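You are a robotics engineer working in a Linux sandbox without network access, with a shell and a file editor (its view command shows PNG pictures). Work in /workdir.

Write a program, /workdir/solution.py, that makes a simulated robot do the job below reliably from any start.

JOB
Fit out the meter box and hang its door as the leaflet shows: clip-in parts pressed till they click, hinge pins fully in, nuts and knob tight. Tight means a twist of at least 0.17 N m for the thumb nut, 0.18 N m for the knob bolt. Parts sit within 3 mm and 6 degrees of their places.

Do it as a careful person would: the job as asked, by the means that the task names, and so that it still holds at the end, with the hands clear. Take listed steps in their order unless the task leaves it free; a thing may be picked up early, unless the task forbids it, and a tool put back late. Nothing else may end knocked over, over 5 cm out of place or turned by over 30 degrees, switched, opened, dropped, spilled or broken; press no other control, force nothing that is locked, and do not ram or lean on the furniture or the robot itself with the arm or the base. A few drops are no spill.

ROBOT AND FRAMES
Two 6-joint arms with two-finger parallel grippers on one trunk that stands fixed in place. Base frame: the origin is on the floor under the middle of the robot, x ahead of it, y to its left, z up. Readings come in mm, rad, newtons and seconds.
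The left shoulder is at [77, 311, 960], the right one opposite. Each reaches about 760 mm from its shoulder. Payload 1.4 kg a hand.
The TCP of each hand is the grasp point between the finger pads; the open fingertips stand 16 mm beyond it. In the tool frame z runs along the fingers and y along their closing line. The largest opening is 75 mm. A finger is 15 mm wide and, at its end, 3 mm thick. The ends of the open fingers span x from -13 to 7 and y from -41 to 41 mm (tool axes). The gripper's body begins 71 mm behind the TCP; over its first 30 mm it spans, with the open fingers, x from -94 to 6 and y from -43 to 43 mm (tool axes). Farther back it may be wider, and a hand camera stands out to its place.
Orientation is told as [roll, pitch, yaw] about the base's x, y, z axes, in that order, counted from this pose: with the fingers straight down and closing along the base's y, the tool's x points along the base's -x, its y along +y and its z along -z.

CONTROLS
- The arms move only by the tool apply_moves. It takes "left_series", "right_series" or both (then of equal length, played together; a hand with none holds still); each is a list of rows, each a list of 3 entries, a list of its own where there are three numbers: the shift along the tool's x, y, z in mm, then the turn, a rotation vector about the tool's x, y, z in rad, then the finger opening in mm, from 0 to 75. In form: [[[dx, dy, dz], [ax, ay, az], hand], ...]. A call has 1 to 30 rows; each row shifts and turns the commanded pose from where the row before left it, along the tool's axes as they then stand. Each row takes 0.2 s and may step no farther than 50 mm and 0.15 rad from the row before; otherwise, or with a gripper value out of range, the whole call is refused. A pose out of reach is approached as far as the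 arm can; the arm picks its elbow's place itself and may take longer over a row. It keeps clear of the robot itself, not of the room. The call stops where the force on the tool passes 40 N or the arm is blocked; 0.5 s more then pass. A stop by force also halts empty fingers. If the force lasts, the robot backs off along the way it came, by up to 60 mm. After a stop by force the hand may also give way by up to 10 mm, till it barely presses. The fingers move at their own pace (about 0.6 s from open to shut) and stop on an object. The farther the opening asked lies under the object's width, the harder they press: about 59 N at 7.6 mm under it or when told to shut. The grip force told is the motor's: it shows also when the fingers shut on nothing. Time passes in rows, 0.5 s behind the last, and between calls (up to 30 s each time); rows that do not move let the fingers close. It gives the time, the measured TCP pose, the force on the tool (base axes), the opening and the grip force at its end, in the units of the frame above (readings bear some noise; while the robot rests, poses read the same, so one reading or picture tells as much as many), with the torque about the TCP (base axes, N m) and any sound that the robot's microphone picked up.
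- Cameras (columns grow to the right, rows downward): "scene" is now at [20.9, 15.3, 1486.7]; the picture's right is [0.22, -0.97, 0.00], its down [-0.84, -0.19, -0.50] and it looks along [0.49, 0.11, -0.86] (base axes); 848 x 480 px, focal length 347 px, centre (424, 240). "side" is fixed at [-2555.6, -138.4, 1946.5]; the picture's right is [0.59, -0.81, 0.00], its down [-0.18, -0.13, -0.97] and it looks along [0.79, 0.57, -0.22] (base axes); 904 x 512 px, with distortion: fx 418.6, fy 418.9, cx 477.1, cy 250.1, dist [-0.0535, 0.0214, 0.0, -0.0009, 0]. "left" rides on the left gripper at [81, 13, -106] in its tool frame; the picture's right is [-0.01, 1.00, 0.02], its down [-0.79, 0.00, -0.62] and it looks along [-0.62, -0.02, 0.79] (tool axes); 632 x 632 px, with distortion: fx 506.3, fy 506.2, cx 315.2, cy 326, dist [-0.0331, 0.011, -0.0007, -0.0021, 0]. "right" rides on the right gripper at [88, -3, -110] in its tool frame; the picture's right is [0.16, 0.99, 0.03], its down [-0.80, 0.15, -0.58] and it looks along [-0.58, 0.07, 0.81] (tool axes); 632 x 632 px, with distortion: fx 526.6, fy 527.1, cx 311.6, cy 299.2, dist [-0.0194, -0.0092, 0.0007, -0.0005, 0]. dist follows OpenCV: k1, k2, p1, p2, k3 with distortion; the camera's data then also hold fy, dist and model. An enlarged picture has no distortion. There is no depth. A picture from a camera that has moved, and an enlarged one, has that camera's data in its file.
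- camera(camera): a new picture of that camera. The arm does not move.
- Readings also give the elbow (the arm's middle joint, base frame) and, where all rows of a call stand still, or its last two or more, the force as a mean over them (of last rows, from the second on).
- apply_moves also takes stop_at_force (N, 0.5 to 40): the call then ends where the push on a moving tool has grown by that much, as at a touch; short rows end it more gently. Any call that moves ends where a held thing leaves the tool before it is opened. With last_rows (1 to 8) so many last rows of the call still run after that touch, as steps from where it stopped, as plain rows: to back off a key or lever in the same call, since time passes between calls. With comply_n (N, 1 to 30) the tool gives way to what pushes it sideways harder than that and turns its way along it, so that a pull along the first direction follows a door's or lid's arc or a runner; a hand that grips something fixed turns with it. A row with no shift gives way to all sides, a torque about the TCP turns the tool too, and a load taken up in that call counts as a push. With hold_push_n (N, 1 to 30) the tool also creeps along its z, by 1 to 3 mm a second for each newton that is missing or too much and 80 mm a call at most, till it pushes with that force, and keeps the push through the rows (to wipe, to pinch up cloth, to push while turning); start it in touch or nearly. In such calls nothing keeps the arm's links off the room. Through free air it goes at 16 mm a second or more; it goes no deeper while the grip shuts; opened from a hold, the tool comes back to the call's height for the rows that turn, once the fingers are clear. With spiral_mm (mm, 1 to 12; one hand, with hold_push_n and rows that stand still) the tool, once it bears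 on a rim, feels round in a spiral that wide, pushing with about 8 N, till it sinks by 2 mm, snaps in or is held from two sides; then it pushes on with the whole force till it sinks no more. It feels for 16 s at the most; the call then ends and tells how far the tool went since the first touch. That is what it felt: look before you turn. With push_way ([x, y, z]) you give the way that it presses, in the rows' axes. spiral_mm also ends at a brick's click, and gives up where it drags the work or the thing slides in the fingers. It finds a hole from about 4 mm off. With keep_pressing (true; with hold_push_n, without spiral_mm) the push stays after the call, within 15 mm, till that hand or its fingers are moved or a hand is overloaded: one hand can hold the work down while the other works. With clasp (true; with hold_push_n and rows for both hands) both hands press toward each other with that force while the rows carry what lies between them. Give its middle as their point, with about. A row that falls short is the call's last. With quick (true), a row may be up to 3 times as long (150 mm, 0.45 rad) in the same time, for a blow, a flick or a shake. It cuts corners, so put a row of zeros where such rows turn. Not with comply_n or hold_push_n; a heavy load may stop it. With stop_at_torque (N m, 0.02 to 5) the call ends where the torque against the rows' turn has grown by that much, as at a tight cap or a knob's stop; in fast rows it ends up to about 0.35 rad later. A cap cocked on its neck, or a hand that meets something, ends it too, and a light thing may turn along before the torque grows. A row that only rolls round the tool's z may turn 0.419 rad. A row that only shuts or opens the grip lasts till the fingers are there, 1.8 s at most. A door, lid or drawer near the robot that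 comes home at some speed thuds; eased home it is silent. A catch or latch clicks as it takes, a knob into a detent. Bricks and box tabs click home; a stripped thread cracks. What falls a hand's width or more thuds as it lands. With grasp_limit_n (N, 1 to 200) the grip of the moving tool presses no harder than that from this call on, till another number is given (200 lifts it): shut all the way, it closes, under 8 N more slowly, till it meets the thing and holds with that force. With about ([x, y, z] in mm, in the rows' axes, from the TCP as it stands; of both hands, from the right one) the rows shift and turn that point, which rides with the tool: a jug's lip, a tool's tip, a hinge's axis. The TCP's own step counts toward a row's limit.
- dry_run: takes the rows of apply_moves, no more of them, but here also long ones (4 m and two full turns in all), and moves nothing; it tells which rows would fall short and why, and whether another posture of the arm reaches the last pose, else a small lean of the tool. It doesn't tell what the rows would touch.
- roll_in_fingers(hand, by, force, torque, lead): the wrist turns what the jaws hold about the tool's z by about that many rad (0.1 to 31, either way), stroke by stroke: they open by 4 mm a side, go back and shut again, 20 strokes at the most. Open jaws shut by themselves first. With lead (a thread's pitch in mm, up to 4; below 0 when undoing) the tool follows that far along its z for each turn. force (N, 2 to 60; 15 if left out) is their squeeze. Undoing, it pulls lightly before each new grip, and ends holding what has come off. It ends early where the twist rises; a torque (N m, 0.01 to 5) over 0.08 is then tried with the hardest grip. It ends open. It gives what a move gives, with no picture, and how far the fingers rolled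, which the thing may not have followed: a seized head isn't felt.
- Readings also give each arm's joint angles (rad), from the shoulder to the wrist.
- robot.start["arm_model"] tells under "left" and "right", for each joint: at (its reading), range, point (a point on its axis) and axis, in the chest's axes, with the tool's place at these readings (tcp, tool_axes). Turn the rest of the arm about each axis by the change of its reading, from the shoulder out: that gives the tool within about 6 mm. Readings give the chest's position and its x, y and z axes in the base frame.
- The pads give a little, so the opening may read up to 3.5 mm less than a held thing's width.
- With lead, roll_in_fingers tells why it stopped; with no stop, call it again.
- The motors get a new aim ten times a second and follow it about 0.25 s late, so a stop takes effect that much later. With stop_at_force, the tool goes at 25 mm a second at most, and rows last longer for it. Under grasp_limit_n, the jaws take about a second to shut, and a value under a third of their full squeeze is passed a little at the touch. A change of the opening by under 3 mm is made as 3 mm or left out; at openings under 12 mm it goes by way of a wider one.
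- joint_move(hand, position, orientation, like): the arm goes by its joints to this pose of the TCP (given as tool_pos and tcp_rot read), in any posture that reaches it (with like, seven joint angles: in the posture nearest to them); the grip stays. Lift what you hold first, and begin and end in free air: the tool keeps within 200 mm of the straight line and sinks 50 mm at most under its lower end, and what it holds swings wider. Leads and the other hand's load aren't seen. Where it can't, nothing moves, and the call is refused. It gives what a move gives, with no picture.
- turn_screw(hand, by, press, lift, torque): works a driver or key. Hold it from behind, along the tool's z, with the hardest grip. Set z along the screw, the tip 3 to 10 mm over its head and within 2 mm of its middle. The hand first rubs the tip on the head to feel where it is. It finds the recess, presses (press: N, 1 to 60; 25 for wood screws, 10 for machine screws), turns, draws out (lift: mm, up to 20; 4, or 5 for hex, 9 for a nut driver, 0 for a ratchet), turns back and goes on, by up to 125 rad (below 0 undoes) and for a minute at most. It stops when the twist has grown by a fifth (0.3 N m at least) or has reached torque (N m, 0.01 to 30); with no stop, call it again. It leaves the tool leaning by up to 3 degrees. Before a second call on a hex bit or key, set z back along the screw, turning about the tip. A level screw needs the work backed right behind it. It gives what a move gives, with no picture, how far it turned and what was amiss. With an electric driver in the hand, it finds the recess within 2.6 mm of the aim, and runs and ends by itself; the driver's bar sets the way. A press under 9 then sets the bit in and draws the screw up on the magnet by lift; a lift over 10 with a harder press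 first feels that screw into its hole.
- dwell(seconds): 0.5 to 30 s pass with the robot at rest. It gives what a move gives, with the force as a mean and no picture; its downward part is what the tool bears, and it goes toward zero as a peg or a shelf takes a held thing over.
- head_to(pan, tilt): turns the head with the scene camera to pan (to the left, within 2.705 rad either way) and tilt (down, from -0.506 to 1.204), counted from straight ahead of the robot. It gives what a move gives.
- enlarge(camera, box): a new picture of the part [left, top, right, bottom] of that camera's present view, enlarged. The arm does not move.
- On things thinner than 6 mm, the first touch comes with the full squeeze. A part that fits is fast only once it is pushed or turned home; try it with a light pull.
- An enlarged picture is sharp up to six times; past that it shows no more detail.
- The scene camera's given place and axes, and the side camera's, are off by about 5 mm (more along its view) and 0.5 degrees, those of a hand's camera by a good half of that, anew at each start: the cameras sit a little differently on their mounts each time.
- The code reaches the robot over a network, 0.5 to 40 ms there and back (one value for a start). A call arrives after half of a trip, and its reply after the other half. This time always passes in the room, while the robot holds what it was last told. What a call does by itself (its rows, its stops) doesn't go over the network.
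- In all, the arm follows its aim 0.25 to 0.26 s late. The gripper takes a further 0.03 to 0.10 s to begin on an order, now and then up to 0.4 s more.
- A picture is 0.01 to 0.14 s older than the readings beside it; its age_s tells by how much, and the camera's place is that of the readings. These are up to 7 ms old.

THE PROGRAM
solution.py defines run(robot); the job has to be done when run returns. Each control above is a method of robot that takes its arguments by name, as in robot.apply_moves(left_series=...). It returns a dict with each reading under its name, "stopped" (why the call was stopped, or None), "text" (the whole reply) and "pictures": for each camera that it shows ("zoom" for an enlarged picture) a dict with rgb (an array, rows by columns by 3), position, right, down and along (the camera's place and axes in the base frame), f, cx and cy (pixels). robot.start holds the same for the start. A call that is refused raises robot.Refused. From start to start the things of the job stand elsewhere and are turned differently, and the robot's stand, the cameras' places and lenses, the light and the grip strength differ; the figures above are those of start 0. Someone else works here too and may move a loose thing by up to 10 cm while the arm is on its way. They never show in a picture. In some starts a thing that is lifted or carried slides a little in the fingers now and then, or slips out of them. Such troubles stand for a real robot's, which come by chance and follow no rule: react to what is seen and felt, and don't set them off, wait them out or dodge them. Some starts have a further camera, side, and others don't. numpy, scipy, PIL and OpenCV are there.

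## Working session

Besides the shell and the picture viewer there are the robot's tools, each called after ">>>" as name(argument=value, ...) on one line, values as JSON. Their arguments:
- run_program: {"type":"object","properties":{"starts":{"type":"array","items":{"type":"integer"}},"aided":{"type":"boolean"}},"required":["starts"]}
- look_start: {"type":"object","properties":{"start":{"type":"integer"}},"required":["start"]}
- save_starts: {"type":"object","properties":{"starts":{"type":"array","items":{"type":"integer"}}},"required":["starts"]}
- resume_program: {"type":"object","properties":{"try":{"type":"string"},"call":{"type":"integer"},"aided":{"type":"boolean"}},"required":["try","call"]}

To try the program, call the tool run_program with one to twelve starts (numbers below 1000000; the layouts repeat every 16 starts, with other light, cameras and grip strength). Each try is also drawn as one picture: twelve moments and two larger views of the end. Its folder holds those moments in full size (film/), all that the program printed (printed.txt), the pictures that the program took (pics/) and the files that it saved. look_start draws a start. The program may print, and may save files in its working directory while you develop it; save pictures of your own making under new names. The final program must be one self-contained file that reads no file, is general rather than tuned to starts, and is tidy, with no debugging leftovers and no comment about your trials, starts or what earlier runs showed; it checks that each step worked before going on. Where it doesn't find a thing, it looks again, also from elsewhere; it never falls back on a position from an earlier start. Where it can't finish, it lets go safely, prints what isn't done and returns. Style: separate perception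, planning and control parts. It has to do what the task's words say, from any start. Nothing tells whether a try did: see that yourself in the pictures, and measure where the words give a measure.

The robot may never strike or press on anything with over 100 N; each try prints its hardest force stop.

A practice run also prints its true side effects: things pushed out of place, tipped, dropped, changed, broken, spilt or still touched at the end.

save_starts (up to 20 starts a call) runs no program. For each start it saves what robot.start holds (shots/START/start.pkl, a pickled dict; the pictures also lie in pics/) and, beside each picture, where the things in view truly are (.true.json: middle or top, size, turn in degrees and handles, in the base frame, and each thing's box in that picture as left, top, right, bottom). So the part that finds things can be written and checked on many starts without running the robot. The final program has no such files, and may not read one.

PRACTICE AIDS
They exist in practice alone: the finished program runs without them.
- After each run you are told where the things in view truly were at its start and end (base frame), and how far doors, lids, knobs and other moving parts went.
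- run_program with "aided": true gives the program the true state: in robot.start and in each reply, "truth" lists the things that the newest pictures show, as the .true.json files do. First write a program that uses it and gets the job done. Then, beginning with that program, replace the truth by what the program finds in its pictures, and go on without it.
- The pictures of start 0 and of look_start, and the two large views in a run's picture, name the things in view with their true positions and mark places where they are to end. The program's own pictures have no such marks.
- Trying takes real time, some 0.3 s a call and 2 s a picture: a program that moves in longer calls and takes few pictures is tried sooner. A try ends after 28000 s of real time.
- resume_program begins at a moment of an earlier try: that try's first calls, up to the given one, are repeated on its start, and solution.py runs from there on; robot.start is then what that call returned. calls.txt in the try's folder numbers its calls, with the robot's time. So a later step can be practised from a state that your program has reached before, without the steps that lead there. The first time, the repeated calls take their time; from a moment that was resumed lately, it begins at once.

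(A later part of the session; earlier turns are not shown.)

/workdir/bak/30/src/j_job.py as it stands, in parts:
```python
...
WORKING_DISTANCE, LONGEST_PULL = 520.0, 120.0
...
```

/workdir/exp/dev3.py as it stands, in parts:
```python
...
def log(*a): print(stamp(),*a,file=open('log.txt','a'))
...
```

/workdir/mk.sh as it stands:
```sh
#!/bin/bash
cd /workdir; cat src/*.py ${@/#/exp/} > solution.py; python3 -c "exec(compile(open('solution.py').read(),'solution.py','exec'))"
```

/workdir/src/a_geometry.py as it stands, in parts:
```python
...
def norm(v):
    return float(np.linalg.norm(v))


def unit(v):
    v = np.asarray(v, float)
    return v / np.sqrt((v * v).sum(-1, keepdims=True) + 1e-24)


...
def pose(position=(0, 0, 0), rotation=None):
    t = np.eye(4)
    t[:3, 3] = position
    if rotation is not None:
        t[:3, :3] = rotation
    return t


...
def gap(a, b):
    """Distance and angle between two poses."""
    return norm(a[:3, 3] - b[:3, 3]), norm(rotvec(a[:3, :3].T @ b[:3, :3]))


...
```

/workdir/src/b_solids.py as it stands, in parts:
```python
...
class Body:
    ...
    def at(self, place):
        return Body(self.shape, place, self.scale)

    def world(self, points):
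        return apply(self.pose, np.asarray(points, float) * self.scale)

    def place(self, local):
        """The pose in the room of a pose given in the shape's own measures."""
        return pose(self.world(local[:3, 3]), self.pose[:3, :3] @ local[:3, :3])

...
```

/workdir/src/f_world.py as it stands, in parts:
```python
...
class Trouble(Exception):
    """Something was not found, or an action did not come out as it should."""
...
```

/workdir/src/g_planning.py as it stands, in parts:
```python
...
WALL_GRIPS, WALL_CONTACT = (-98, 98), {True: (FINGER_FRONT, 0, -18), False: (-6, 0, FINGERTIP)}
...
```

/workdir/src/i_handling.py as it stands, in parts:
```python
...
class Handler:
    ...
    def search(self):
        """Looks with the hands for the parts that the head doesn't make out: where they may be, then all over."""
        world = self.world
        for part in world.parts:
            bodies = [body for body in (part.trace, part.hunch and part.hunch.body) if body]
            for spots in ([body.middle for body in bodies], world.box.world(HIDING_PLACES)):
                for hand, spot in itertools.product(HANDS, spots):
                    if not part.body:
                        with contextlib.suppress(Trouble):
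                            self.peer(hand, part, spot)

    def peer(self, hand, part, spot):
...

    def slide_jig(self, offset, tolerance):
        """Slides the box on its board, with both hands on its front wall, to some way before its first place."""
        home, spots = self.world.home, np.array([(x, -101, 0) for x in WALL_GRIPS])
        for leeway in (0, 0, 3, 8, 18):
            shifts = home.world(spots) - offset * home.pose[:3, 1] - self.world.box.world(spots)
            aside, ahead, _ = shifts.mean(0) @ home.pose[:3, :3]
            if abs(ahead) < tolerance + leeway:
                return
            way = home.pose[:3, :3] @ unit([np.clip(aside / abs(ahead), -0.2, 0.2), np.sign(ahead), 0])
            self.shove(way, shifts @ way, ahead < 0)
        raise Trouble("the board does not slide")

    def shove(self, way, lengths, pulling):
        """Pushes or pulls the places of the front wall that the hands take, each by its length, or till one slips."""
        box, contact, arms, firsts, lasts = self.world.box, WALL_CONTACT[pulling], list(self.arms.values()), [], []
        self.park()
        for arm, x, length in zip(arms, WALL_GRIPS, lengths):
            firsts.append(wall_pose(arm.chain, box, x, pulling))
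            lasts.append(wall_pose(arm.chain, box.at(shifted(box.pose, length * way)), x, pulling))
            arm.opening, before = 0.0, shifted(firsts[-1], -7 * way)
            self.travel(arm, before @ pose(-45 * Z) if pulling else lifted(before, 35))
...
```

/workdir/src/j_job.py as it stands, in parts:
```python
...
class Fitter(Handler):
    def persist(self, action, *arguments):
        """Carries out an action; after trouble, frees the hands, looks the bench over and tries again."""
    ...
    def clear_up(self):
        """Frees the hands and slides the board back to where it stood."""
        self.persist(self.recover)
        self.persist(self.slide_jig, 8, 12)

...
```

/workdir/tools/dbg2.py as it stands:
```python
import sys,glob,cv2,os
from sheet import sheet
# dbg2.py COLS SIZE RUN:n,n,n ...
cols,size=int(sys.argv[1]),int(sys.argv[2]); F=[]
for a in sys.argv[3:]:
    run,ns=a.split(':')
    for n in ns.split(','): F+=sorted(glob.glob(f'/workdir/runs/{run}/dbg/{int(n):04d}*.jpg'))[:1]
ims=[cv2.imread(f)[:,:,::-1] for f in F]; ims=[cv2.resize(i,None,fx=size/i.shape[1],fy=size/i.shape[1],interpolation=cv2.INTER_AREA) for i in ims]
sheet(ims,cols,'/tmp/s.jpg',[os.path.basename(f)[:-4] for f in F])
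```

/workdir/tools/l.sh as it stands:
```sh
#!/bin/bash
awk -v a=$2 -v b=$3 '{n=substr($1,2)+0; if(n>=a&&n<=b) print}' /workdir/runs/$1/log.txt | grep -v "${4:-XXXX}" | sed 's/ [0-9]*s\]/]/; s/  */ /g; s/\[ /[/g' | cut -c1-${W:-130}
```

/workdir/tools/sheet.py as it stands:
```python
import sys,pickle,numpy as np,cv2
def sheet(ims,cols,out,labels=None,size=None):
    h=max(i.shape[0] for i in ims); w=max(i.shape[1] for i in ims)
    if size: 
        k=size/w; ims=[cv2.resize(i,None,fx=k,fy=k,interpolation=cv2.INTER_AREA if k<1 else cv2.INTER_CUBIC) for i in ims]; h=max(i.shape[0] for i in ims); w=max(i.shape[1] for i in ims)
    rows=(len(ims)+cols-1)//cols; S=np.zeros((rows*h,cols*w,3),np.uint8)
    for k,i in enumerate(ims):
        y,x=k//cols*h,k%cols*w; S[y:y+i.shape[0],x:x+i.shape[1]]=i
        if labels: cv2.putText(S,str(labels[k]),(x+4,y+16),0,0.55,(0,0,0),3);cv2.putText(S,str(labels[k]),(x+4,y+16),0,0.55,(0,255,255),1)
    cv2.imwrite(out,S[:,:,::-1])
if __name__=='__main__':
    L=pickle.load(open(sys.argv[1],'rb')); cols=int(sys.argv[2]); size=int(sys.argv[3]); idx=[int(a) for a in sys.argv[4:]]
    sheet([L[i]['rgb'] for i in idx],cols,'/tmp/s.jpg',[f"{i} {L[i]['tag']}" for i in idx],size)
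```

>>> run_program(starts=[38,39,40,41,42,44,45,53], aided=true)

```text
start 38: the program ran to its end; ended at 2948 s after 1743 calls; force stops 0; side effects: none; picture: runs/050_start38/film.png
truly, at the start (base frame, mm): fuse board middle [781.0, -334.0, 770.0], turned 148.0 degrees; case door middle [680.0, 341.0, 781.0], turned 82.0 degrees; hinge pin middle [501.0, 402.0, 782.0], turned 93.0 degrees; hinge pin middle [546.0, 402.0, 782.0], turned 93.0 degrees; cable grommet middle [451.0, 69.0, 755.0], turned 175.0 degrees; cable grommet middle [541.0, 214.0, 769.0], turned 115.0 degrees; earth grommet middle [490.0, 220.0, 769.0], turned -126.0 degrees; thumb nut middle [464.0, -130.0, 757.0], turned -89.0 degrees; fuse carrier middle [498.0, -391.0, 763.0], turned -90.0 degrees; fuse carrier middle [480.0, -317.0, 768.0], turned 172.0 degrees; fuse carrier middle [487.0, -240.0, 768.0], turned 71.0 degrees; neutral link middle [535.0, -356.0, 770.0], turned -80.0 degrees; main switch middle [624.0, -339.0, 770.0], turned 2.0 degrees; electric meter middle [516.0, -181.0, 777.0], turned -101.0 degrees; terminal cover middle [549.0, -289.0, 769.0], turned 39.0 degrees; sight window middle [497.0, 159.0, 768.0], turned -174.0 degrees
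truly, at the end (base frame, mm): case door middle [656.0, 54.0, 837.0], turned -90.0 degrees; hinge pin middle [754.0, -60.0, 830.0], turned -180.0 degrees; hinge pin middle [755.0, 166.0, 830.0], turned 177.0 degrees; electric meter middle [678.0, 80.0, 800.0], turned -90.0 degrees; sight window middle [693.0, 81.0, 833.0], turned -90.0 degrees; knob bolt middle [573.0, 54.0, 833.0], turned -39.0 degrees
[114 245s] NO ROOM thumb nut
[283 491s] TROUBLE a pose is out of reach
[322 535s] TROUBLE a pose is out of reach
All parts are fitted.
[1743 2948s] home off [-8. -9.] -0.9 4339s real 139s cpu

start 39: the program ran to its end; ended at 2408 s after 1355 calls; force stops 0; side effects: none; picture: runs/050_start39/film.png
truly, at the start (base frame, mm): fuse board middle [627.0, -325.0, 758.0], turned 88.0 degrees; case door middle [648.0, 264.0, 769.0], turned 86.0 degrees; hinge pin middle [459.0, 351.0, 769.0], turned 89.0 degrees; hinge pin middle [504.0, 348.0, 769.0], turned 89.0 degrees; cable grommet middle [372.0, -140.0, 743.0], turned -104.0 degrees; cable grommet middle [414.0, -117.0, 757.0], turned -53.0 degrees; earth grommet middle [472.0, 174.0, 757.0], turned -38.0 degrees; thumb nut middle [448.0, -71.0, 756.0], turned -175.0 degrees; thumb nut middle [396.0, 48.0, 742.0], turned -10.0 degrees; fuse carrier middle [434.0, -454.0, 747.0], turned -42.0 degrees; fuse carrier middle [401.0, -272.0, 755.0], turned 14.0 degrees; fuse carrier middle [486.0, -315.0, 755.0], turned 168.0 degrees; neutral link middle [439.0, -335.0, 758.0], turned 159.0 degrees; main switch middle [460.0, -393.0, 757.0], turned 4.0 degrees; electric meter middle [504.0, -218.0, 765.0], turned -168.0 degrees; terminal cover middle [369.0, -403.0, 752.0], turned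 -2.0 degrees
truly, at the end (base frame, mm): case door middle [592.0, -13.0, 824.0], turned -94.0 degrees; hinge pin middle [682.0, -134.0, 818.0], turned -5.0 degrees; hinge pin middle [700.0, 92.0, 818.0], turned 172.0 degrees; electric meter middle [616.0, 12.0, 787.0], turned -94.0 degrees; sight window middle [631.0, 11.0, 821.0], turned 86.0 degrees; knob bolt middle [510.0, -7.0, 821.0], turned -132.0 degrees
All parts are fitted.
[1355 2408s] home off [-3. -3.] -0.6 3618s real 130s cpu

start 40: the program ran to its end; ended at 2224 s after 1319 calls; force stops 0; side effects: none; picture: runs/050_start40/film.png
truly, at the start (base frame, mm): fuse board middle [664.0, -251.0, 757.0], turned -131.0 degrees; case door middle [623.0, 494.0, 768.0], turned 91.0 degrees; hinge pin middle [440.0, 507.0, 769.0], turned 91.0 degrees; hinge pin middle [487.0, 506.0, 769.0], turned 91.0 degrees; cable grommet middle [413.0, -26.0, 756.0], turned -76.0 degrees; cable grommet middle [409.0, 57.0, 756.0], turned -2.0 degrees; earth grommet middle [390.0, -112.0, 742.0], turned 72.0 degrees; thumb nut middle [468.0, -49.0, 755.0], turned -66.0 degrees; thumb nut middle [431.0, 104.0, 755.0], turned 123.0 degrees; fuse carrier middle [444.0, -311.0, 754.0], turned -129.0 degrees; fuse carrier middle [465.0, -116.0, 763.0], turned -70.0 degrees; fuse carrier middle [432.0, -164.0, 763.0], turned 79.0 degrees; neutral link middle [405.0, -229.0, 757.0], turned -48.0 degrees; main switch middle [515.0, -260.0, 756.0], turned 110.0 degrees; electric meter middle [536.0, -113.0, 764.0], turned 20.0 degrees; terminal cover middle [532.0, -194.0, 755.0], turned -156.0 degrees
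truly, at the end (base frame, mm): case door middle [599.0, 116.0, 827.0], turned -91.0 degrees; hinge pin middle [703.0, -6.0, 820.0], turned -148.0 degrees; hinge pin middle [706.0, 234.0, 820.0], turned 178.0 degrees; electric meter middle [624.0, 145.0, 788.0], turned -90.0 degrees; sight window middle [639.0, 144.0, 823.0], turned -91.0 degrees; knob bolt middle [513.0, 117.0, 824.0], turned 68.0 degrees
All parts are fitted.
[1319 2224s] home off [12. -1.] 0.5 3309s real 118s cpu

start 41: the program ran to its end; ended at 2410 s after 1373 calls; force stops 0; side effects: none; picture: runs/050_start41/film.png
truly, at the start (base frame, mm): fuse board middle [637.0, -137.0, 756.0], turned 82.0 degrees; case door middle [586.0, 420.0, 767.0], turned 90.0 degrees; hinge pin middle [400.0, 498.0, 768.0], turned 88.0 degrees; hinge pin middle [445.0, 498.0, 768.0], turned 88.0 degrees; cable grommet middle [394.0, 2.0, 755.0], turned 103.0 degrees; cable grommet middle [433.0, -20.0, 755.0], turned 78.0 degrees; earth grommet middle [356.0, 221.0, 741.0], turned -97.0 degrees; thumb nut middle [390.0, 227.0, 755.0], turned 100.0 degrees; thumb nut middle [339.0, -74.0, 741.0], turned -61.0 degrees; fuse carrier middle [417.0, 80.0, 754.0], turned -108.0 degrees; fuse carrier middle [404.0, -238.0, 754.0], turned -23.0 degrees; fuse carrier middle [386.0, -124.0, 754.0], turned 72.0 degrees; main switch middle [477.0, -112.0, 756.0], turned -122.0 degrees; electric meter middle [376.0, 166.0, 763.0], turned -83.0 degrees; terminal cover middle [467.0, -192.0, 755.0], turned 96.0 degrees; sight window middle [408.0, 273.0, 753.0], turned 69.0 degrees
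truly, at the end (base frame, mm): fuse board middle [576.0, 129.0, 775.0], turned -89.0 degrees; case door middle [556.0, 129.0, 823.0], turned -89.0 degrees; hinge pin middle [659.0, 15.0, 816.0], turned -178.0 degrees; hinge pin middle [655.0, 245.0, 816.0], turned 3.0 degrees; fuse carrier middle [602.0, 40.0, 789.0], turned -89.0 degrees; main switch middle [599.0, 213.0, 788.0], turned 91.0 degrees; electric meter middle [578.0, 156.0, 786.0], turned -89.0 degrees; terminal cover middle [549.0, 155.0, 784.0], turned 91.0 degrees; sight window middle [594.0, 157.0, 819.0], turned 91.0 degrees; knob bolt middle [473.0, 127.0, 820.0], turned -116.0 degrees
All parts are fitted.
[1373 2410s] home off [12. -9.] 0.3 3623s real 130s cpu

start 42: the program ran to its end; ended at 2681 s after 1508 calls; force stops 0; side effects: none; picture: runs/050_start42/film.png
truly, at the start (base frame, mm): fuse board middle [753.0, -193.0, 758.0], turned 84.0 degrees; case door middle [671.0, 381.0, 769.0], turned 95.0 degrees; hinge pin middle [485.0, 422.0, 770.0], turned 92.0 degrees; hinge pin middle [529.0, 426.0, 770.0], turned 92.0 degrees; cable grommet middle [458.0, 225.0, 744.0], turned -25.0 degrees; cable grommet middle [532.0, -148.0, 757.0], turned -82.0 degrees; earth grommet middle [425.0, 312.0, 744.0], turned -2.0 degrees; thumb nut middle [509.0, -3.0, 757.0], turned -25.0 degrees; thumb nut middle [458.0, 163.0, 746.0], turned 93.0 degrees; fuse carrier middle [510.0, -352.0, 752.0], turned -161.0 degrees; fuse carrier middle [528.0, -194.0, 756.0], turned 13.0 degrees; fuse carrier middle [562.0, -223.0, 764.0], turned 105.0 degrees; neutral link middle [583.0, -283.0, 758.0], turned -83.0 degrees; main switch middle [648.0, -306.0, 768.0],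 turned -23.0 degrees; electric meter middle [620.0, -151.0, 765.0], turned -159.0 degrees; terminal cover middle [626.0, -275.0, 757.0], turned -102.0 degrees
truly, at the end (base frame, mm): case door middle [661.0, 109.0, 825.0], turned -85.0 degrees; hinge pin middle [769.0, 5.0, 818.0], turned -173.0 degrees; hinge pin middle [750.0, 230.0, 818.0], turned 8.0 degrees; electric meter middle [680.0, 138.0, 788.0], turned -85.0 degrees; sight window middle [696.0, 140.0, 821.0], turned 95.0 degrees; knob bolt middle [579.0, 102.0, 821.0], turned -148.0 degrees
[893 1670s] TROUBLE stopped in row 6 (right hand): the held thing left the tool; the commanded pose is now the measured 
[922 1700s] TROUBLE a pose is out of reach
[955 1741s] TROUBLE stopped in row 6 (left hand): the held thing left the tool; the commanded pose is now the measured o
All parts are fitted.
[1508 2680s] home off [-30.  -9.] 0.3 3680s real 142s cpu

start 44: the program ran to its end; ended at 2437 s after 1485 calls; force stops 0; side effects: none; picture: runs/050_start44/film.png
truly, at the start (base frame, mm): fuse board middle [697.0, -96.0, 767.0], turned 95.0 degrees; case door middle [620.0, 453.0, 778.0], turned 99.0 degrees; hinge pin middle [422.0, 524.0, 779.0], turned 92.0 degrees; cable grommet middle [492.0, -22.0, 766.0], turned -163.0 degrees; cable grommet middle [460.0, 180.0, 766.0], turned -155.0 degrees; earth grommet middle [398.0, 202.0, 752.0], turned -166.0 degrees; thumb nut middle [406.0, 55.0, 752.0], turned 153.0 degrees; thumb nut middle [406.0, 164.0, 752.0], turned 78.0 degrees; fuse carrier middle [521.0, -286.0, 751.0], turned 7.0 degrees; fuse carrier middle [536.0, -134.0, 765.0], turned 123.0 degrees; fuse carrier middle [459.0, -123.0, 765.0], turned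 -60.0 degrees; neutral link middle [494.0, -180.0, 767.0], turned -135.0 degrees; main switch middle [615.0, -148.0, 767.0], turned -173.0 degrees; electric meter middle [579.0, -57.0, 774.0], turned 25.0 degrees; terminal cover middle [475.0, -229.0, 766.0], turned 139.0 degrees; sight window middle [415.0, 348.0, 764.0], turned 155.0 degrees
truly, at the end (base frame, mm): case door middle [610.0, 161.0, 834.0], turned -83.0 degrees; hinge pin middle [721.0, 60.0, 827.0], turned -173.0 degrees; hinge pin middle [696.0, 285.0, 827.0], turned 17.0 degrees; electric meter middle [629.0, 191.0, 797.0], turned -83.0 degrees; sight window middle [644.0, 193.0, 830.0], turned 97.0 degrees; knob bolt middle [528.0, 152.0, 830.0], turned -175.0 degrees
[358 525s] TROUBLE the cable grommet does not enter its seat
[1043 1721s] TROUBLE the fingers don't get round the electric meter
All parts are fitted.
[1485 2437s] home off [22.  0.] 2.1 3715s real 137s cpu

start 45: the program ran to its end; ended at 2418 s after 1457 calls; force stops 0; side effects: none; picture: runs/050_start45/film.png
truly, at the start (base frame, mm): fuse board middle [732.0, -184.0, 763.0], turned 81.0 degrees; case door middle [674.0, 431.0, 774.0], turned 87.0 degrees; hinge pin middle [495.0, 514.0, 775.0], turned 86.0 degrees; hinge pin middle [540.0, 513.0, 775.0], turned 86.0 degrees; cable grommet middle [518.0, 218.0, 762.0], turned 129.0 degrees; cable grommet middle [475.0, 286.0, 762.0], turned 138.0 degrees; earth grommet middle [468.0, 192.0, 762.0], turned 81.0 degrees; thumb nut middle [454.0, 22.0, 762.0], turned 46.0 degrees; thumb nut middle [438.0, -307.0, 747.0], turned 148.0 degrees; fuse carrier middle [477.0, -284.0, 761.0], turned -146.0 degrees; fuse carrier middle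 [497.0, -120.0, 761.0], turned 174.0 degrees; fuse carrier middle [449.0, -165.0, 761.0], turned -84.0 degrees; neutral link middle [469.0, -234.0, 763.0], turned -93.0 degrees; main switch middle [545.0, -145.0, 763.0], turned 54.0 degrees; electric meter middle [519.0, -48.0, 770.0], turned 72.0 degrees; terminal cover middle [550.0, -221.0, 762.0], turned -84.0 degrees
truly, at the end (base frame, mm): case door middle [648.0, 118.0, 832.0], turned -93.0 degrees; hinge pin middle [744.0, -2.0, 825.0], turned 176.0 degrees; hinge pin middle [755.0, 231.0, 825.0], turned 174.0 degrees; electric meter middle [672.0, 146.0, 793.0], turned -92.0 degrees; sight window middle [688.0, 144.0, 828.0], turned 87.0 degrees; knob bolt middle [564.0, 123.0, 828.0], turned -46.0 degrees
[273 435s] TROUBLE stopped in row 6 (right hand): the held thing left the tool; the commanded pose is now the measured 
All parts are fitted.
[1457 2417s] home off [26.  2.] -0.9 3661s real 141s cpu

start 53: the program ran to its end; ended at 2609 s after 1539 calls; force stops 0; side effects: none; picture: runs/050_start53/film.png
truly, at the start (base frame, mm): fuse board middle [758.0, -153.0, 766.0], turned -96.0 degrees; case door middle [632.0, 410.0, 777.0], turned -88.0 degrees; hinge pin middle [421.0, 474.0, 778.0], turned 98.0 degrees; hinge pin middle [468.0, 478.0, 778.0], turned 98.0 degrees; cable grommet middle [456.0, -94.0, 765.0], turned -158.0 degrees; cable grommet middle [485.0, 275.0, 765.0], turned 20.0 degrees; earth grommet middle [444.0, -169.0, 751.0], turned 135.0 degrees; thumb nut middle [432.0, 187.0, 765.0], turned -39.0 degrees; thumb nut middle [414.0, 96.0, 752.0], turned -25.0 degrees; fuse carrier middle [494.0, -2.0, 764.0], turned -177.0 degrees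; fuse carrier middle [517.0, -141.0, 772.0], turned -16.0 degrees; fuse carrier middle [567.0, -296.0, 772.0], turned 25.0 degrees; neutral link middle [517.0, -222.0, 766.0], turned -142.0 degrees; main switch middle [624.0, -275.0, 776.0], turned 2.0 degrees; electric meter middle [607.0, -92.0, 773.0], turned 61.0 degrees; terminal cover middle [582.0, -202.0, 765.0], turned 57.0 degrees
truly, at the end (base frame, mm): case door middle [629.0, 106.0, 837.0], turned -84.0 degrees; hinge pin middle [746.0, -3.0, 830.0], turned 3.0 degrees; hinge pin middle [722.0, 236.0, 830.0], turned -178.0 degrees; electric meter middle [649.0, 138.0, 797.0], turned -84.0 degrees; sight window middle [665.0, 139.0, 833.0], turned 96.0 degrees; knob bolt middle [542.0, 98.0, 833.0], turned 125.0 degrees
[199 321s] TROUBLE a pose is out of reach
[1047 1794s] TROUBLE the main switch does not enter its seat
All parts are fitted.
[1539 2609s] home off [8. 3.] 0.2 3850s real 136s cpu
```

```bash
cd /workdir/tools; export OMP_NUM_THREADS=1; cat > b_shove.py <<'EOF'
import sys,glob,re,numpy as np
np.set_printoptions(precision=1,suppress=True)
for d in sorted(sum([glob.glob(f'/workdir/runs/{g}*') for g in sys.argv[1:]],[])):
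    J=[]
    for l in open(d+'/log.txt'):
        if ' jig ' in l:
            J.append((int(l[1:].split()[0]),np.array(re.findall(r'\[([^\]]*)\]',l)[-1].split(),float)))
    h=J[0][1]; c,s=np.cos(h[3]),np.sin(h[3]); R=np.array([[c,-s],[s,c]]); out=[]; last=np.zeros(2)
    for n,j in J:
        p=(j[:2]-h[:2])@R
        if np.linalg.norm(p-last)>4: out.append(f'{n}:({p[0]:.0f},{p[1]:.0f},{np.degrees(j[3]-h[3]):.1f})'); last=p
    print(d[14:],h[:2].round(),round(np.degrees(h[3])),*out)
EOF
python3 b_shove.py 048 049 050
```

```text
048_start43 [592. 169.] -84 238:(2,-114,-0.6) 1366:(6,2,-0.6)
048_start46 [655. -32.] -92 155:(-0,-140,0.0) 1311:(-5,1,0.6)
048_start47 [603.  69.] -91 124:(8,-157,-4.6) 1173:(13,-3,0.6)
048_start48 [558.  68.] -90 160:(-10,-97,4.6) 1315:(-15,0,-2.9)
049_start33 [623. -82.] -97 225:(-4,-152,2.9) 1228:(-5,-90,4.0) 1279:(-22,-4,0.0)
049_start34 [547. 106.] -87 179:(-2,-71,1.7) 1242:(-1,-3,0.0)
049_start35 [652. 123.] -94 155:(-4,-134,4.0) 1402:(-1,4,1.7)
049_start36 [636. -33.] -91 186:(-3,-154,1.1) 1265:(-9,-4,0.0)
050_start38 [653.  42.] -90 200:(-2,-128,1.1) 1743:(-7,-8,-1.1)
050_start39 [581. -17.] -94 203:(-2,-91,0.6) 1355:(-2,-3,-0.6)
050_start40 [595. 135.] -91 123:(11,-123,-2.9) 1319:(12,-1,0.6)
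050_start41 [568. 143.] -89 186:(2,-110,-2.3) 1373:(12,-8,0.0)
050_start42 [667.  91.] -84 240:(-4,-128,5.7) 1508:(-28,-8,0.0)
050_start44 [604. 180.] -86 200:(10,-114,-2.9) 1485:(21,0,2.3)
050_start45 [633. 146.] -92 154:(17,-129,-8.6) 1457:(25,2,-0.6)
050_start53 [614. 112.] -85 169:(8,-130,-4.0) 1539:(8,3,0.0)
```

```bash
cd /workdir/tools; export OMP_NUM_THREADS=1; for s in 38 39 40 41 42 44 45 53; do echo "== $s: $(grep -h "CHECKPOINT" ../runs/050_start$s/log.txt | awk '{n=substr($1,2)+0; printf "%s%s:%d ", substr($4,1,4), substr($5,1,2), n-p; p=n}') play $(grep -h play ../runs/050_start$s/log.txt | awk '{printf "%s ",$4}')"; done
```

```text
== 38: bear15:48 pull50:167 cablgr:24 cablgr:130 eartgr:29 fusebo:50 thumnu:201 thumnu:495 fuseca:21 fuseca:23 fuseca:57 neutli:23 mainsw:44 elecme:22 termco:33 casedo:39 hingpi:28 hingpi:62 knobbo:168 sighwi:22 end43:57  play 1.1 3.6 
== 39: bear16:54 pull47:167 cablgr:23 cablgr:29 eartgr:26 fusebo:33 thumnu:200 thumnu:190 fuseca:23 fuseca:44 fuseca:52 neutli:26 mainsw:45 elecme:26 termco:24 casedo:27 hingpi:40 hingpi:57 knobbo:188 sighwi:25 end36:56  play 1.1 2.1 
== 40: bear15:52 pull32:96 cablgr:21 cablgr:31 eartgr:28 fusebo:52 thumnu:191 thumnu:262 fuseca:23 fuseca:21 fuseca:49 neutli:40 mainsw:47 elecme:25 termco:22 casedo:26 hingpi:47 hingpi:47 knobbo:141 sighwi:29 end33:69  play 3.1 2.1 
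== 41: bear16:51 pull45:150 cablgr:19 cablgr:29 eartgr:20 fusebo:46 thumnu:196 thumnu:265 fuseca:54 fuseca:28 fuseca:64 neutli:21 mainsw:63 elecme:23 termco:23 casedo:24 hingpi:28 hingpi:32 knobbo:162 sighwi:21 end36:54  play 1.0 2.5 
== 42: bear15:46 pull56:209 cablgr:23 cablgr:25 eartgr:48 fusebo:65 thumnu:144 thumnu:204 fuseca:23 fuseca:44 fuseca:52 neutli:111 mainsw:59 elecme:61 termco:44 casedo:23 hingpi:41 hingpi:85 knobbo:122 sighwi:25 end36:54  play 1.9 2.3 
== 44: bear15:47 pull47:165 cablgr:24 cablgr:166 eartgr:27 fusebo:46 thumnu:161 thumnu:181 fuseca:20 fuseca:53 fuseca:46 neutli:21 mainsw:61 elecme:67 termco:49 casedo:25 hingpi:46 hingpi:67 knobbo:136 sighwi:21 end37:56  play 1.1 3.2 
== 45: bear16:49 pull41:130 cablgr:37 cablgr:20 eartgr:23 fusebo:90 thumnu:207 thumnu:188 fuseca:43 fuseca:26 fuseca:65 neutli:134 mainsw:54 elecme:23 termco:50 casedo:25 hingpi:29 hingpi:36 knobbo:140 sighwi:22 end36:66  play 3.5 3.0 
== 53: bear15:50 pull41:139 cablgr:61 cablgr:21 eartgr:28 fusebo:53 thumnu:198 thumnu:236 fuseca:44 fuseca:28 fuseca:27 neutli:22 mainsw:192 elecme:48 termco:46 casedo:21 hingpi:28 hingpi:48 knobbo:164 sighwi:21 end38:64  play 1.4 0.9 
```

```bash
cd /workdir/tools; export OMP_NUM_THREADS=1; W=110 ./l.sh 050_start38 649 1144 'sight|load |home' | grep -v "sight\|load \|home\|recheck" | awk 'NR<22 || NR%12==0 || NR>122' | head -70
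```

```text
[649] depth thumb nut True 0.66 n99 [0.2 -0.2 -0.2] [-0. 0. 5.2]
[649] CHECKPOINT thumb nut 1602s real 81s cpu
[654] jig 0.61 n1200 [-0.2 -0.6 0. ] [0. 0. -0.2] [524.7 43.26 770.38 -1.56 0.93]
[656] part thumb nut 0.62 n102 [1.2 -0.9 -0.9] [-0.1 -0.2 6.8]
[656] part main switch 0.66 n191 [1.2 -0.5 -0.6] [-0.2 -0.1 0.4]
[656] part terminal cover 0.78 n66 [0.2 0.1 0.7] [-1.3 0.2 -0.3]
[656] part neutral link 0.53 n244 [0.9 0.1 0.4] [-0.5 0.8 0.4]
[659] part thumb nut 0.64 n102 [-0.5 -0.3 -0.3] [0.2 -0.4 4.6]
[662] pick thumb nut right 20.8 reads 19.7 lean 22 grip 53.1 tip [0.8 0. 5. ] plan [1.5 -0. 6.5]
[664] off [-2.8 1.3 17. ] [-0.7 0.7 0. ] lean 22
[666] off [2.7 0.9 14.6] [-0.3 0. -0.2] lean 22
[668] off [-0.4 0.8 6.1] [0.2 0.2 0.1] lean 23
[668] misfit 6.2 [0.5 0.7]
[674] depth thumb nut True 0.84 n84 [0.6 0.1 0.2] [0.1 0. 1.7]
[678] twist 0.04 by -45 20.0 14 [0.1 -0.8 -0. -0.2 0.4 0.5]
[688] twist -0.02 by -45 20.0 14 [0.2 -1. 1.1 -1.1 0.4 0.6]
[700] twist 0.08 by -45 20.3 14 [0. -1. 0.2 0.3 0.2 0.4]
[707] twist 0.05 by -45 20.0 14 [0.1 -1.1 0.7 -0.5 0.3 0.6]
[719] twist 0.04 by -45 20.0 14 [0. -0.9 0.1 0.2 0.4 0.9]
[728] twist 0.08 by -45 20.0 14 [0.1 -0.5 -0.1 -0.6 0.3 0.5]
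[738] twist 0.07 by -45 20.0 14 [0. -1.2 0.6 -0.8 0.2 0.6]
[760] twist 0.05 by -45 20.0 14 [0.1 -1.1 1.1 -0.9 0.5 0.5]
[869] twist 0.04 by -45 18.8 14 [0.1 -0.7 0.2 -0.7 0.5 0.6]
[965] twist 0.06 by -45 18.6 14 [0.1 -0.6 0.6 -0.6 0.5 0.6]
[1071] twist 0.05 by -45 18.8 14 [0. -0.9 0.6 -0.4 0.4 1. ]
```

```bash
cd /workdir/tools; export OMP_NUM_THREADS=1; cat pecks.sh; ./pecks.sh 050_start44 236 402; echo; ./pecks.sh 050_start53 907 1100
```

```text
#!/bin/bash
# pecks.sh RUN lo hi
./l.sh $1 $2 $3 'sight\|load\|part\|home\|jig\|push' | grep -B1 'misfit\|TROUBLE\|pick' | grep -v 'misfit\|^--' | sed 's/ off / /; s/lean //' | tr '\n' ' '; echo; echo
[236] CHECKPOINT cable grommet 527s real 48s cpu [245] pick cable grommet left 23.8 reads 22.5 1 grip 50.7 tip [-0.7 1.4 1.9] plan [0. 0. 7.] [251] [0. -0.3 3.9] [0.3 0.3 -0. ] 1 [256] [-0.1 -0.3 3.8] [0.2 -0.2 -0.2] 1 [260] [-0.7 1.9 6.5] [0.1 -0.1 0.2] 1 [264] [-0.3 -0.2 3.9] [0.3 0.2 -0.2] 1 [269] [-0.3 -0.2 3.9] [-0.1 -0.2 0.1] 1 [273] [-0.1 -0.3 4. ] [0.1 0.2 -0.1] 1 [278] [-0.1 -0.4 3.9] [-0.1 -0.3 0.2] 1 [282] [2.1 1.7 6.8] [0. -0.1 0. ] 1 [286] [0.4 1.6 6.4] [-0.2 -0.2 0.1] 1 [291] [0.4 1.4 6.6] [0.5 -0.3 -0.4] 1 [295] [3.2 -0.9 6.5] [0. -0.3 -0.1] 1 [299] [0.9 1.5 6.4] [0.2 -0.1 0. ] 1 [304] [0.9 1.5 6.4] [0.3 -0.3 0.1] 1 [308] [0.4 -0.8 4. ] [0.6 0.1 -0.2] 1 [313] [0.3 -0.7 3.9] [-0. -0.2 -0.2] 2 [317] [-0.3 -0.2 4.1] [0.3 0.1 -0. ] 2 [322] [-0.2 -0.1 3.9] [0.1 -0.1 0. ] 2 [326] [-3. 1. 6.4] [-0.1 0.3 0. ] 2 [331] [-2.6 0.4 6.4] [-0.2 0.3 0.2] 2 [335] [-2. 1.3 6.4] [0.5 0.2 0.1] 1 [340] [-0.2 -0. 4. ] [0.5 -0.1 0.1] 1 [344] [0.6 -0.6 4.3] [0. -0.3 0.1] 2 [349] [0.6 -0.6 4.2] [-0.1 -0.4 -0.2] 3 [353] [-1.2 -3.4 6.3] [-0.1 -0.3 -0.2] 4 [358] [-1. -1.8 4.3] [-1.3 0.1 0. ] 4 [358] TROUBLE the cable grommet does not enter its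 seat [380] survey missing [] [390] pick cable grommet left 23.8 reads 22.7 8 grip 50.6 tip [-0.7 -0.5 8.1] plan [-0. 0. 9.] [397] [-0.3 -0.4 2.1] [0.7 0.3 -0.1] 6 


[907] CHECKPOINT neutral link 2305s real 89s cpu [919] pick main switch right 17.6 reads 17.1 0 grip 50.0 tip [0.2 -1. 22.4] plan [0. 0. 21.6] [922] [0.5 -4.5 25.6] [-1.3 0. 0.5] 0 [939] pick main switch left 17.6 reads 16.8 14 grip 50.2 tip [-0.4 -1.1 20.2] plan [0. -0.5 21.6] [945] [-0.3 -3.8 3.4] [-0.8 0.1 0.1] 14 [949] [1.9 3.5 8.5] [0.5 -0.1 -0.1] 16 [953] [0.2 2.7 8.5] [0.6 -0. 0.3] 16 [957] [-0.8 2.1 8.5] [0.6 -0.2 0.4] 16 [961] [-0.6 1.5 8.3] [0.6 0.2 0.2] 16 [966] [-0.7 -2. 4.7] [-0.2 0.3 -0.2] 15 [970] [-0.9 -1.8 4.5] [-0.4 0.1 0.1] 15 [975] [-0.9 -1.9 4.5] [-0.4 0.2 0. ] 15 [979] [-0.8 -1.6 4.6] [-0.1 0.4 -0. ] 15 [984] [-0.9 -1.5 4.7] [-0.2 0. 0.1] 15 [988] [-0.9 -1.3 4.5] [-0. 0.2 0.1] 15 [993] [-0.9 -1.2 4.6] [-0.3 0.3 0.2] 15 [997] [-1. -1.7 4.6] [-0.3 0.3 0. ] 15 [1002] [-1. -1.7 4.5] [-0.3 0.2 0.1] 15 [1006] [-1. -2.1 4.4] [-0.1 0.5 -0.1] 15 [1011] [-1.1 -2.2 4.6] [-0.4 0.4 0.1] 15 [1015] [-1. -0.6 4.7] [-0.3 -0.1 0. ] 15 [1020] [-1.1 -0.6 4.6] [0. -0.1 0.2] 15 [1024] [-1.4 0.1 4.6] [-0.2 0.1 0.4] 15 [1029] [-1.4 0.1 4.5] [0. 0. 0.2] 16 [1033] [-1. -2.1 4.5] [-0.1 0.5 -0. ] 15 [1038] [-1.1 -2.1 4.6] [-0.4 0.1 0.1] 15 [1042] [-1.1 -2.1 4.6] [-0.4 0.2 0. ] 15 [1047] [-1.1 -2. 4.5] [-0.3 0.1 0.1] 15 [1047] TROUBLE the main switch does not enter its seat [1077] survey missing [] [1087] pick main switch left 17.6 reads 17.1 22 grip 50.2 tip [-0.1 -2.8 14.5] plan [0. -3.8 14.3] [1093] [-0.4 -2.1 1.4] [-0.2 0.2 -0. ] 22 
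```

```bash
cd /workdir/tools; export OMP_NUM_THREADS=1; W=110 ./l.sh 050_start38 735 800 'sight\|load ' | head -60; W=110 ./l.sh 050_start38 1120 1145 'sight\|load '; W=110 ./l.sh 050_start38 674 1145 | grep twist | awk '{printf "%s/%s/%s ",$3,$5,$6}'
```

```text
[736] home [1. -2.3 -0.5]
[738] twist 0.07 by -45 20.0 14 [0. -1.2 0.6 -0.8 0.2 0.6]
[745] home [-0.8 -0.2 -2.1]
[747] twist 0.05 by -45 20.0 14 [0.1 -0.6 -0.4 0.2 0.4 0.4]
[752] home [-0.1 -0.6 -1.4]
[754] twist 0.06 by -45 20.0 14 [0.2 -1. 0.7 -0.6 0.4 0.7]
[758] home [-0.9 1. -0.2]
[760] twist 0.05 by -45 20.0 14 [0.1 -1.1 1.1 -0.9 0.5 0.5]
[764] home [-0.5 -0.2 0.2]
[766] twist -0.01 by -45 20.0 14 [0.1 -0.9 1. -1.1 0.4 0.9]
[772] home [-0.8 0.6 -0.9]
[774] twist 0.05 by -45 20.0 14 [0.1 -1. 0.6 -0.4 0.4 0.8]
[778] home [0.3 -0.4 0.3]
[780] twist 0.02 by -45 19.7 14 [0.1 -0.8 0.7 -0.6 0.4 0.8]
[789] home [0.2 -1.3 -2. ]
[791] twist 0.00 by -45 19.7 14 [0.1 -0.8 -0.2 -0.2 0.5 0.3]
[1121] home [-1.1 -0.2 -1.2]
[1123] twist 0.07 by -45 18.8 14 [0.1 -0.8 0.5 -0.5 0.5 1.1]
[1129] home [-0.9 1.1 -1.1]
[1131] twist 0.27 by -45 19.1 15 [0.2 -0.6 0.2 -0.3 0.9 2.4]
[1138] home [1.2 -1.5 -0.2]
[1140] twist 0.37 by -15 20.0 15 [0. -0.6 0.2 -0.4 0.4 2.7]
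[1144] depth thumb nut True 0.84 n87 [0.2 -0.3 0.4] [0.1 -0. -3.4]
[1144] CHECKPOINT thumb nut 2759s real 96s cpu
0.04/-45/20.0 -0.02/-45/20.0 0.08/-45/20.3 0.05/-45/20.0 0.04/-45/20.0 0.08/-45/20.0 0.07/-45/20.0 0.05/-45/20.0 0.06/-45/20.0 0.05/-45/20.0 -0.01/-45/20.0 0.05/-45/20.0 0.02/-45/19.7 0.00/-45/19.7 0.04/-45/19.1 -0.02/-45/18.8 0.07/-45/18.8 0.04/-45/18.8 0.04/-45/18.8 0.07/-45/18.6 0.04/-45/18.8 0.04/-45/18.8 0.06/-45/18.6 0.03/-45/19.1 0.06/-45/18.8 0.04/-45/18.8 0.07/-45/18.8 0.02/-45/18.6 0.07/-45/18.8 0.06/-45/18.8 0.05/-45/19.1 0.08/-45/18.8 0.06/-45/18.8 0.06/-45/18.6 0.10/-45/18.8 0.02/-45/19.1 0.09/-45/18.8 0.09/-45/18.8 0.07/-45/18.8 0.11/-45/18.8 0.08/-45/19.1 0.07/-45/18.8 0.06/-45/18.8 0.01/-45/18.8 0.03/-45/18.8 0.05/-45/18.8 0.07/-45/18.8 0.07/-45/18.8 0.07/-45/18.8 0.03/-45/18.6 0.03/-45/18.6 0.08/-45/18.8 0.07/-45/18.8 0.27/-45/19.1 0.37/-15/20.0 
```

```bash
cd /workdir/tools; export OMP_NUM_THREADS=1; python3 dbg2.py 3 420 050_start44:242,245,256 050_start53:939,966,1024 2>&1 | tail -3
```

```text
(no output)
```

View /tmp/s.jpg

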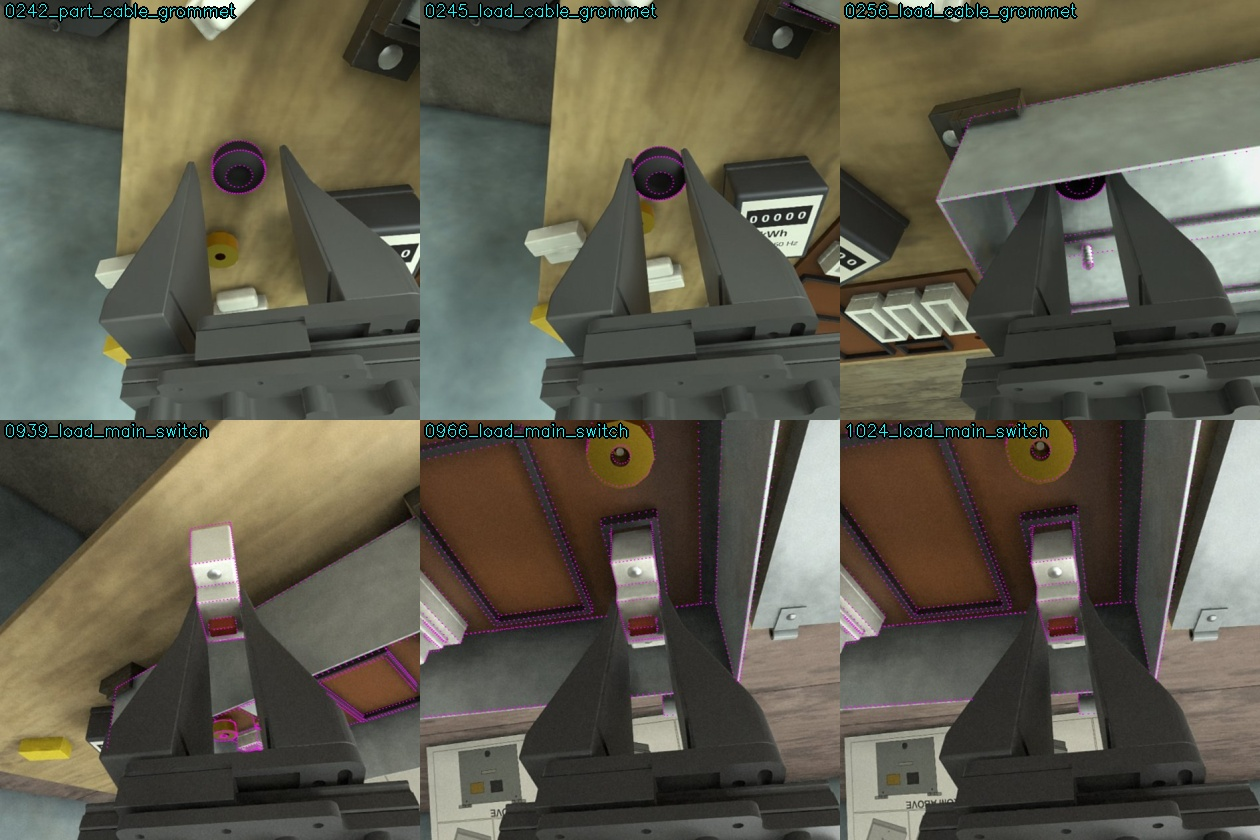

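```bash
cd /workdir && cat > /tmp/e.py <<'EOF'
from tools.ed import *
cut('src/i_handling.py','    def slide_jig(','    def shove(','''    def slide_jig(self, offset, tolerance, may_pull=False):
        """Slides the box on its board, with both hands on its front wall, to some way before its first place."""
        home, spots = self.world.home, np.array([(x, -101, 0) for x in WALL_GRIPS])
        goal = home.at(home.pose @ pose(-offset * Y))
        for leeway in (0, 0, 3, 8, 18):
            box = self.world.box
            aside, ahead, _ = (goal.middle - box.middle) @ goal.pose[:3, :3]
            if (abs(ahead) if may_pull else ahead) < tolerance + leeway:
                return
            way = goal.pose[:3, :3] @ unit([np.clip(aside / abs(ahead), -0.25, 0.25), np.sign(ahead), 0])
            self.shove(way, (goal.world(spots) - box.world(spots)) @ way, ahead < 0)
        raise Trouble("the board does not slide")

''')
J='src/j_job.py'
sub(J,'''        with contextlib.suppress(Trouble):
            self.persist(self.slide_jig, np.clip(world.home.pose[0, 3] - WORKING_DISTANCE, 0, LONGEST_PULL), 25)
''','''        offset = np.clip(world.home.pose[0, 3] - WORKING_DISTANCE, 0, LONGEST_PULL)
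        with contextlib.suppress(Trouble):
            self.persist(lambda: self.slide_jig(offset, 25, may_pull=True))
''')
sub(J,'''        """Frees the hands and slides the board back to where it stood."""
        self.persist(self.recover)
''','''        """Frees the hands and slides the board back to where it stood, taking new aim half way."""
        self.persist(self.recover)
        self.persist(self.slide_jig, gap(self.world.box.pose, self.world.home.pose)[0] / 2, 40)
''')
EOF
PYTHONPATH=. python3 /tmp/e.py && ./mk.sh dev3.py && mkdir -p bak/43 && cp src/*.py bak/43/; cd tools; W=150 ./l.sh 050_start38 239 369 'sight\|load \|home\|part ' | head -50
```

```text
[239] CHECKPOINT cable grommet 555s real 53s cpu
[249] pick cable grommet left 23.8 reads 22.6 lean 8 grip 53.0 tip [0.3 0.1 3.7] plan [0.5 0.3 5.1]
[251] off [-0. 0.5 26.7] [-0. -0. -0.4] lean 7
[260] jig 0.66 n1200 [-0.2 0.4 0. ] [0. 0. 0.1] [524.77 43.87 770.38 -1.55 0.93]
[276] pick cable grommet right 23.8 reads 22.6 lean 1 grip 53.0 tip [-0.1 0.1 4.9] plan [0. 0. 7.]
[279] off [-3. -9.9 11.3] [0.5 -0.4 0.2] lean 1
[281] off [0.4 0.6 11.2] [-0.3 0.1 0.1] lean 2
[283] off [-2.3 -3.9 4.5] [0.1 0.2 0.1] lean 2
[283] misfit 4.6 [1.1 -4.4]
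[283] TROUBLE a pose is out of reach
[283] persist:2521 carry_out:2562 fit:2591 clip_in:2642 offers:2620 glide:2126 line:2109 waypoint:2104 
[283] SAVED 638s real 57s cpu
[298] jig 0.57 n1200 [-0.4 -0.3 0. ] [0. 0. 0.] [524.97 43.56 770.38 -1.55 0.93]
[307] survey missing []
[316] pick cable grommet right 23.8 reads 22.6 lean 1 grip 53.1 tip [0. -0. 5.4] plan [0. 0. 7.]
[318] off [0.6 -7.7 9.5] [0.7 -0.7 0.5] lean 1
[320] off [0.6 -0.7 9.7] [-0.5 -0.2 -0. ] lean 2
[322] off [-0.9 -2.8 5.6] [0.3 -0.4 0.1] lean 2
[322] misfit 5.7 [-0.2 -3. ]
[322] TROUBLE a pose is out of reach
[322] persist:2521 carry_out:2562 fit:2591 clip_in:2642 offers:2620 glide:2126 line:2109 waypoint:2104 
[322] SAVED 695s real 61s cpu
[337] jig 0.58 n1200 [-0.4 -0.3 0. ] [0. 0. 0.] [524.97 43.55 770.38 -1.55 0.93]
[346] recheck cable grommet [459. -138. 767.] 0.55 0.51 n179 [2.6 -0.1 0.1] [-0. -1.8 -2. ]
[346] survey missing []
[357] pick cable grommet right 23.8 reads 22.3 lean 2 grip 52.8 tip [-0.4 -0.6 6.3] plan [0. 0. 7.]
[359] off [0.6 -7.5 11. ] [-0.6 -0.9 0.4] lean 1
[361] off [-0.4 -0.4 11.8] [-0.2 0.2 0. ] lean 0
[363] off [0.5 -0. 1.2] [0.1 -0.2 0.2] lean 0
[363] misfit 1.3 [0.4 -0.3]
[364] push 10 [0.2 -0.5 1.2] [-0.2, -0.4, 11.2]
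[365] NOTE heard: snap
[365] push 16 [-0.1 0.4 -0. ] [1.9, 1.5, 19.4]
[366] push 6 [0.8 -0.6 0.5] [-4.4, -3.2, 5.3]
[369] CHECKPOINT cable grommet 777s real 64s cpu
```

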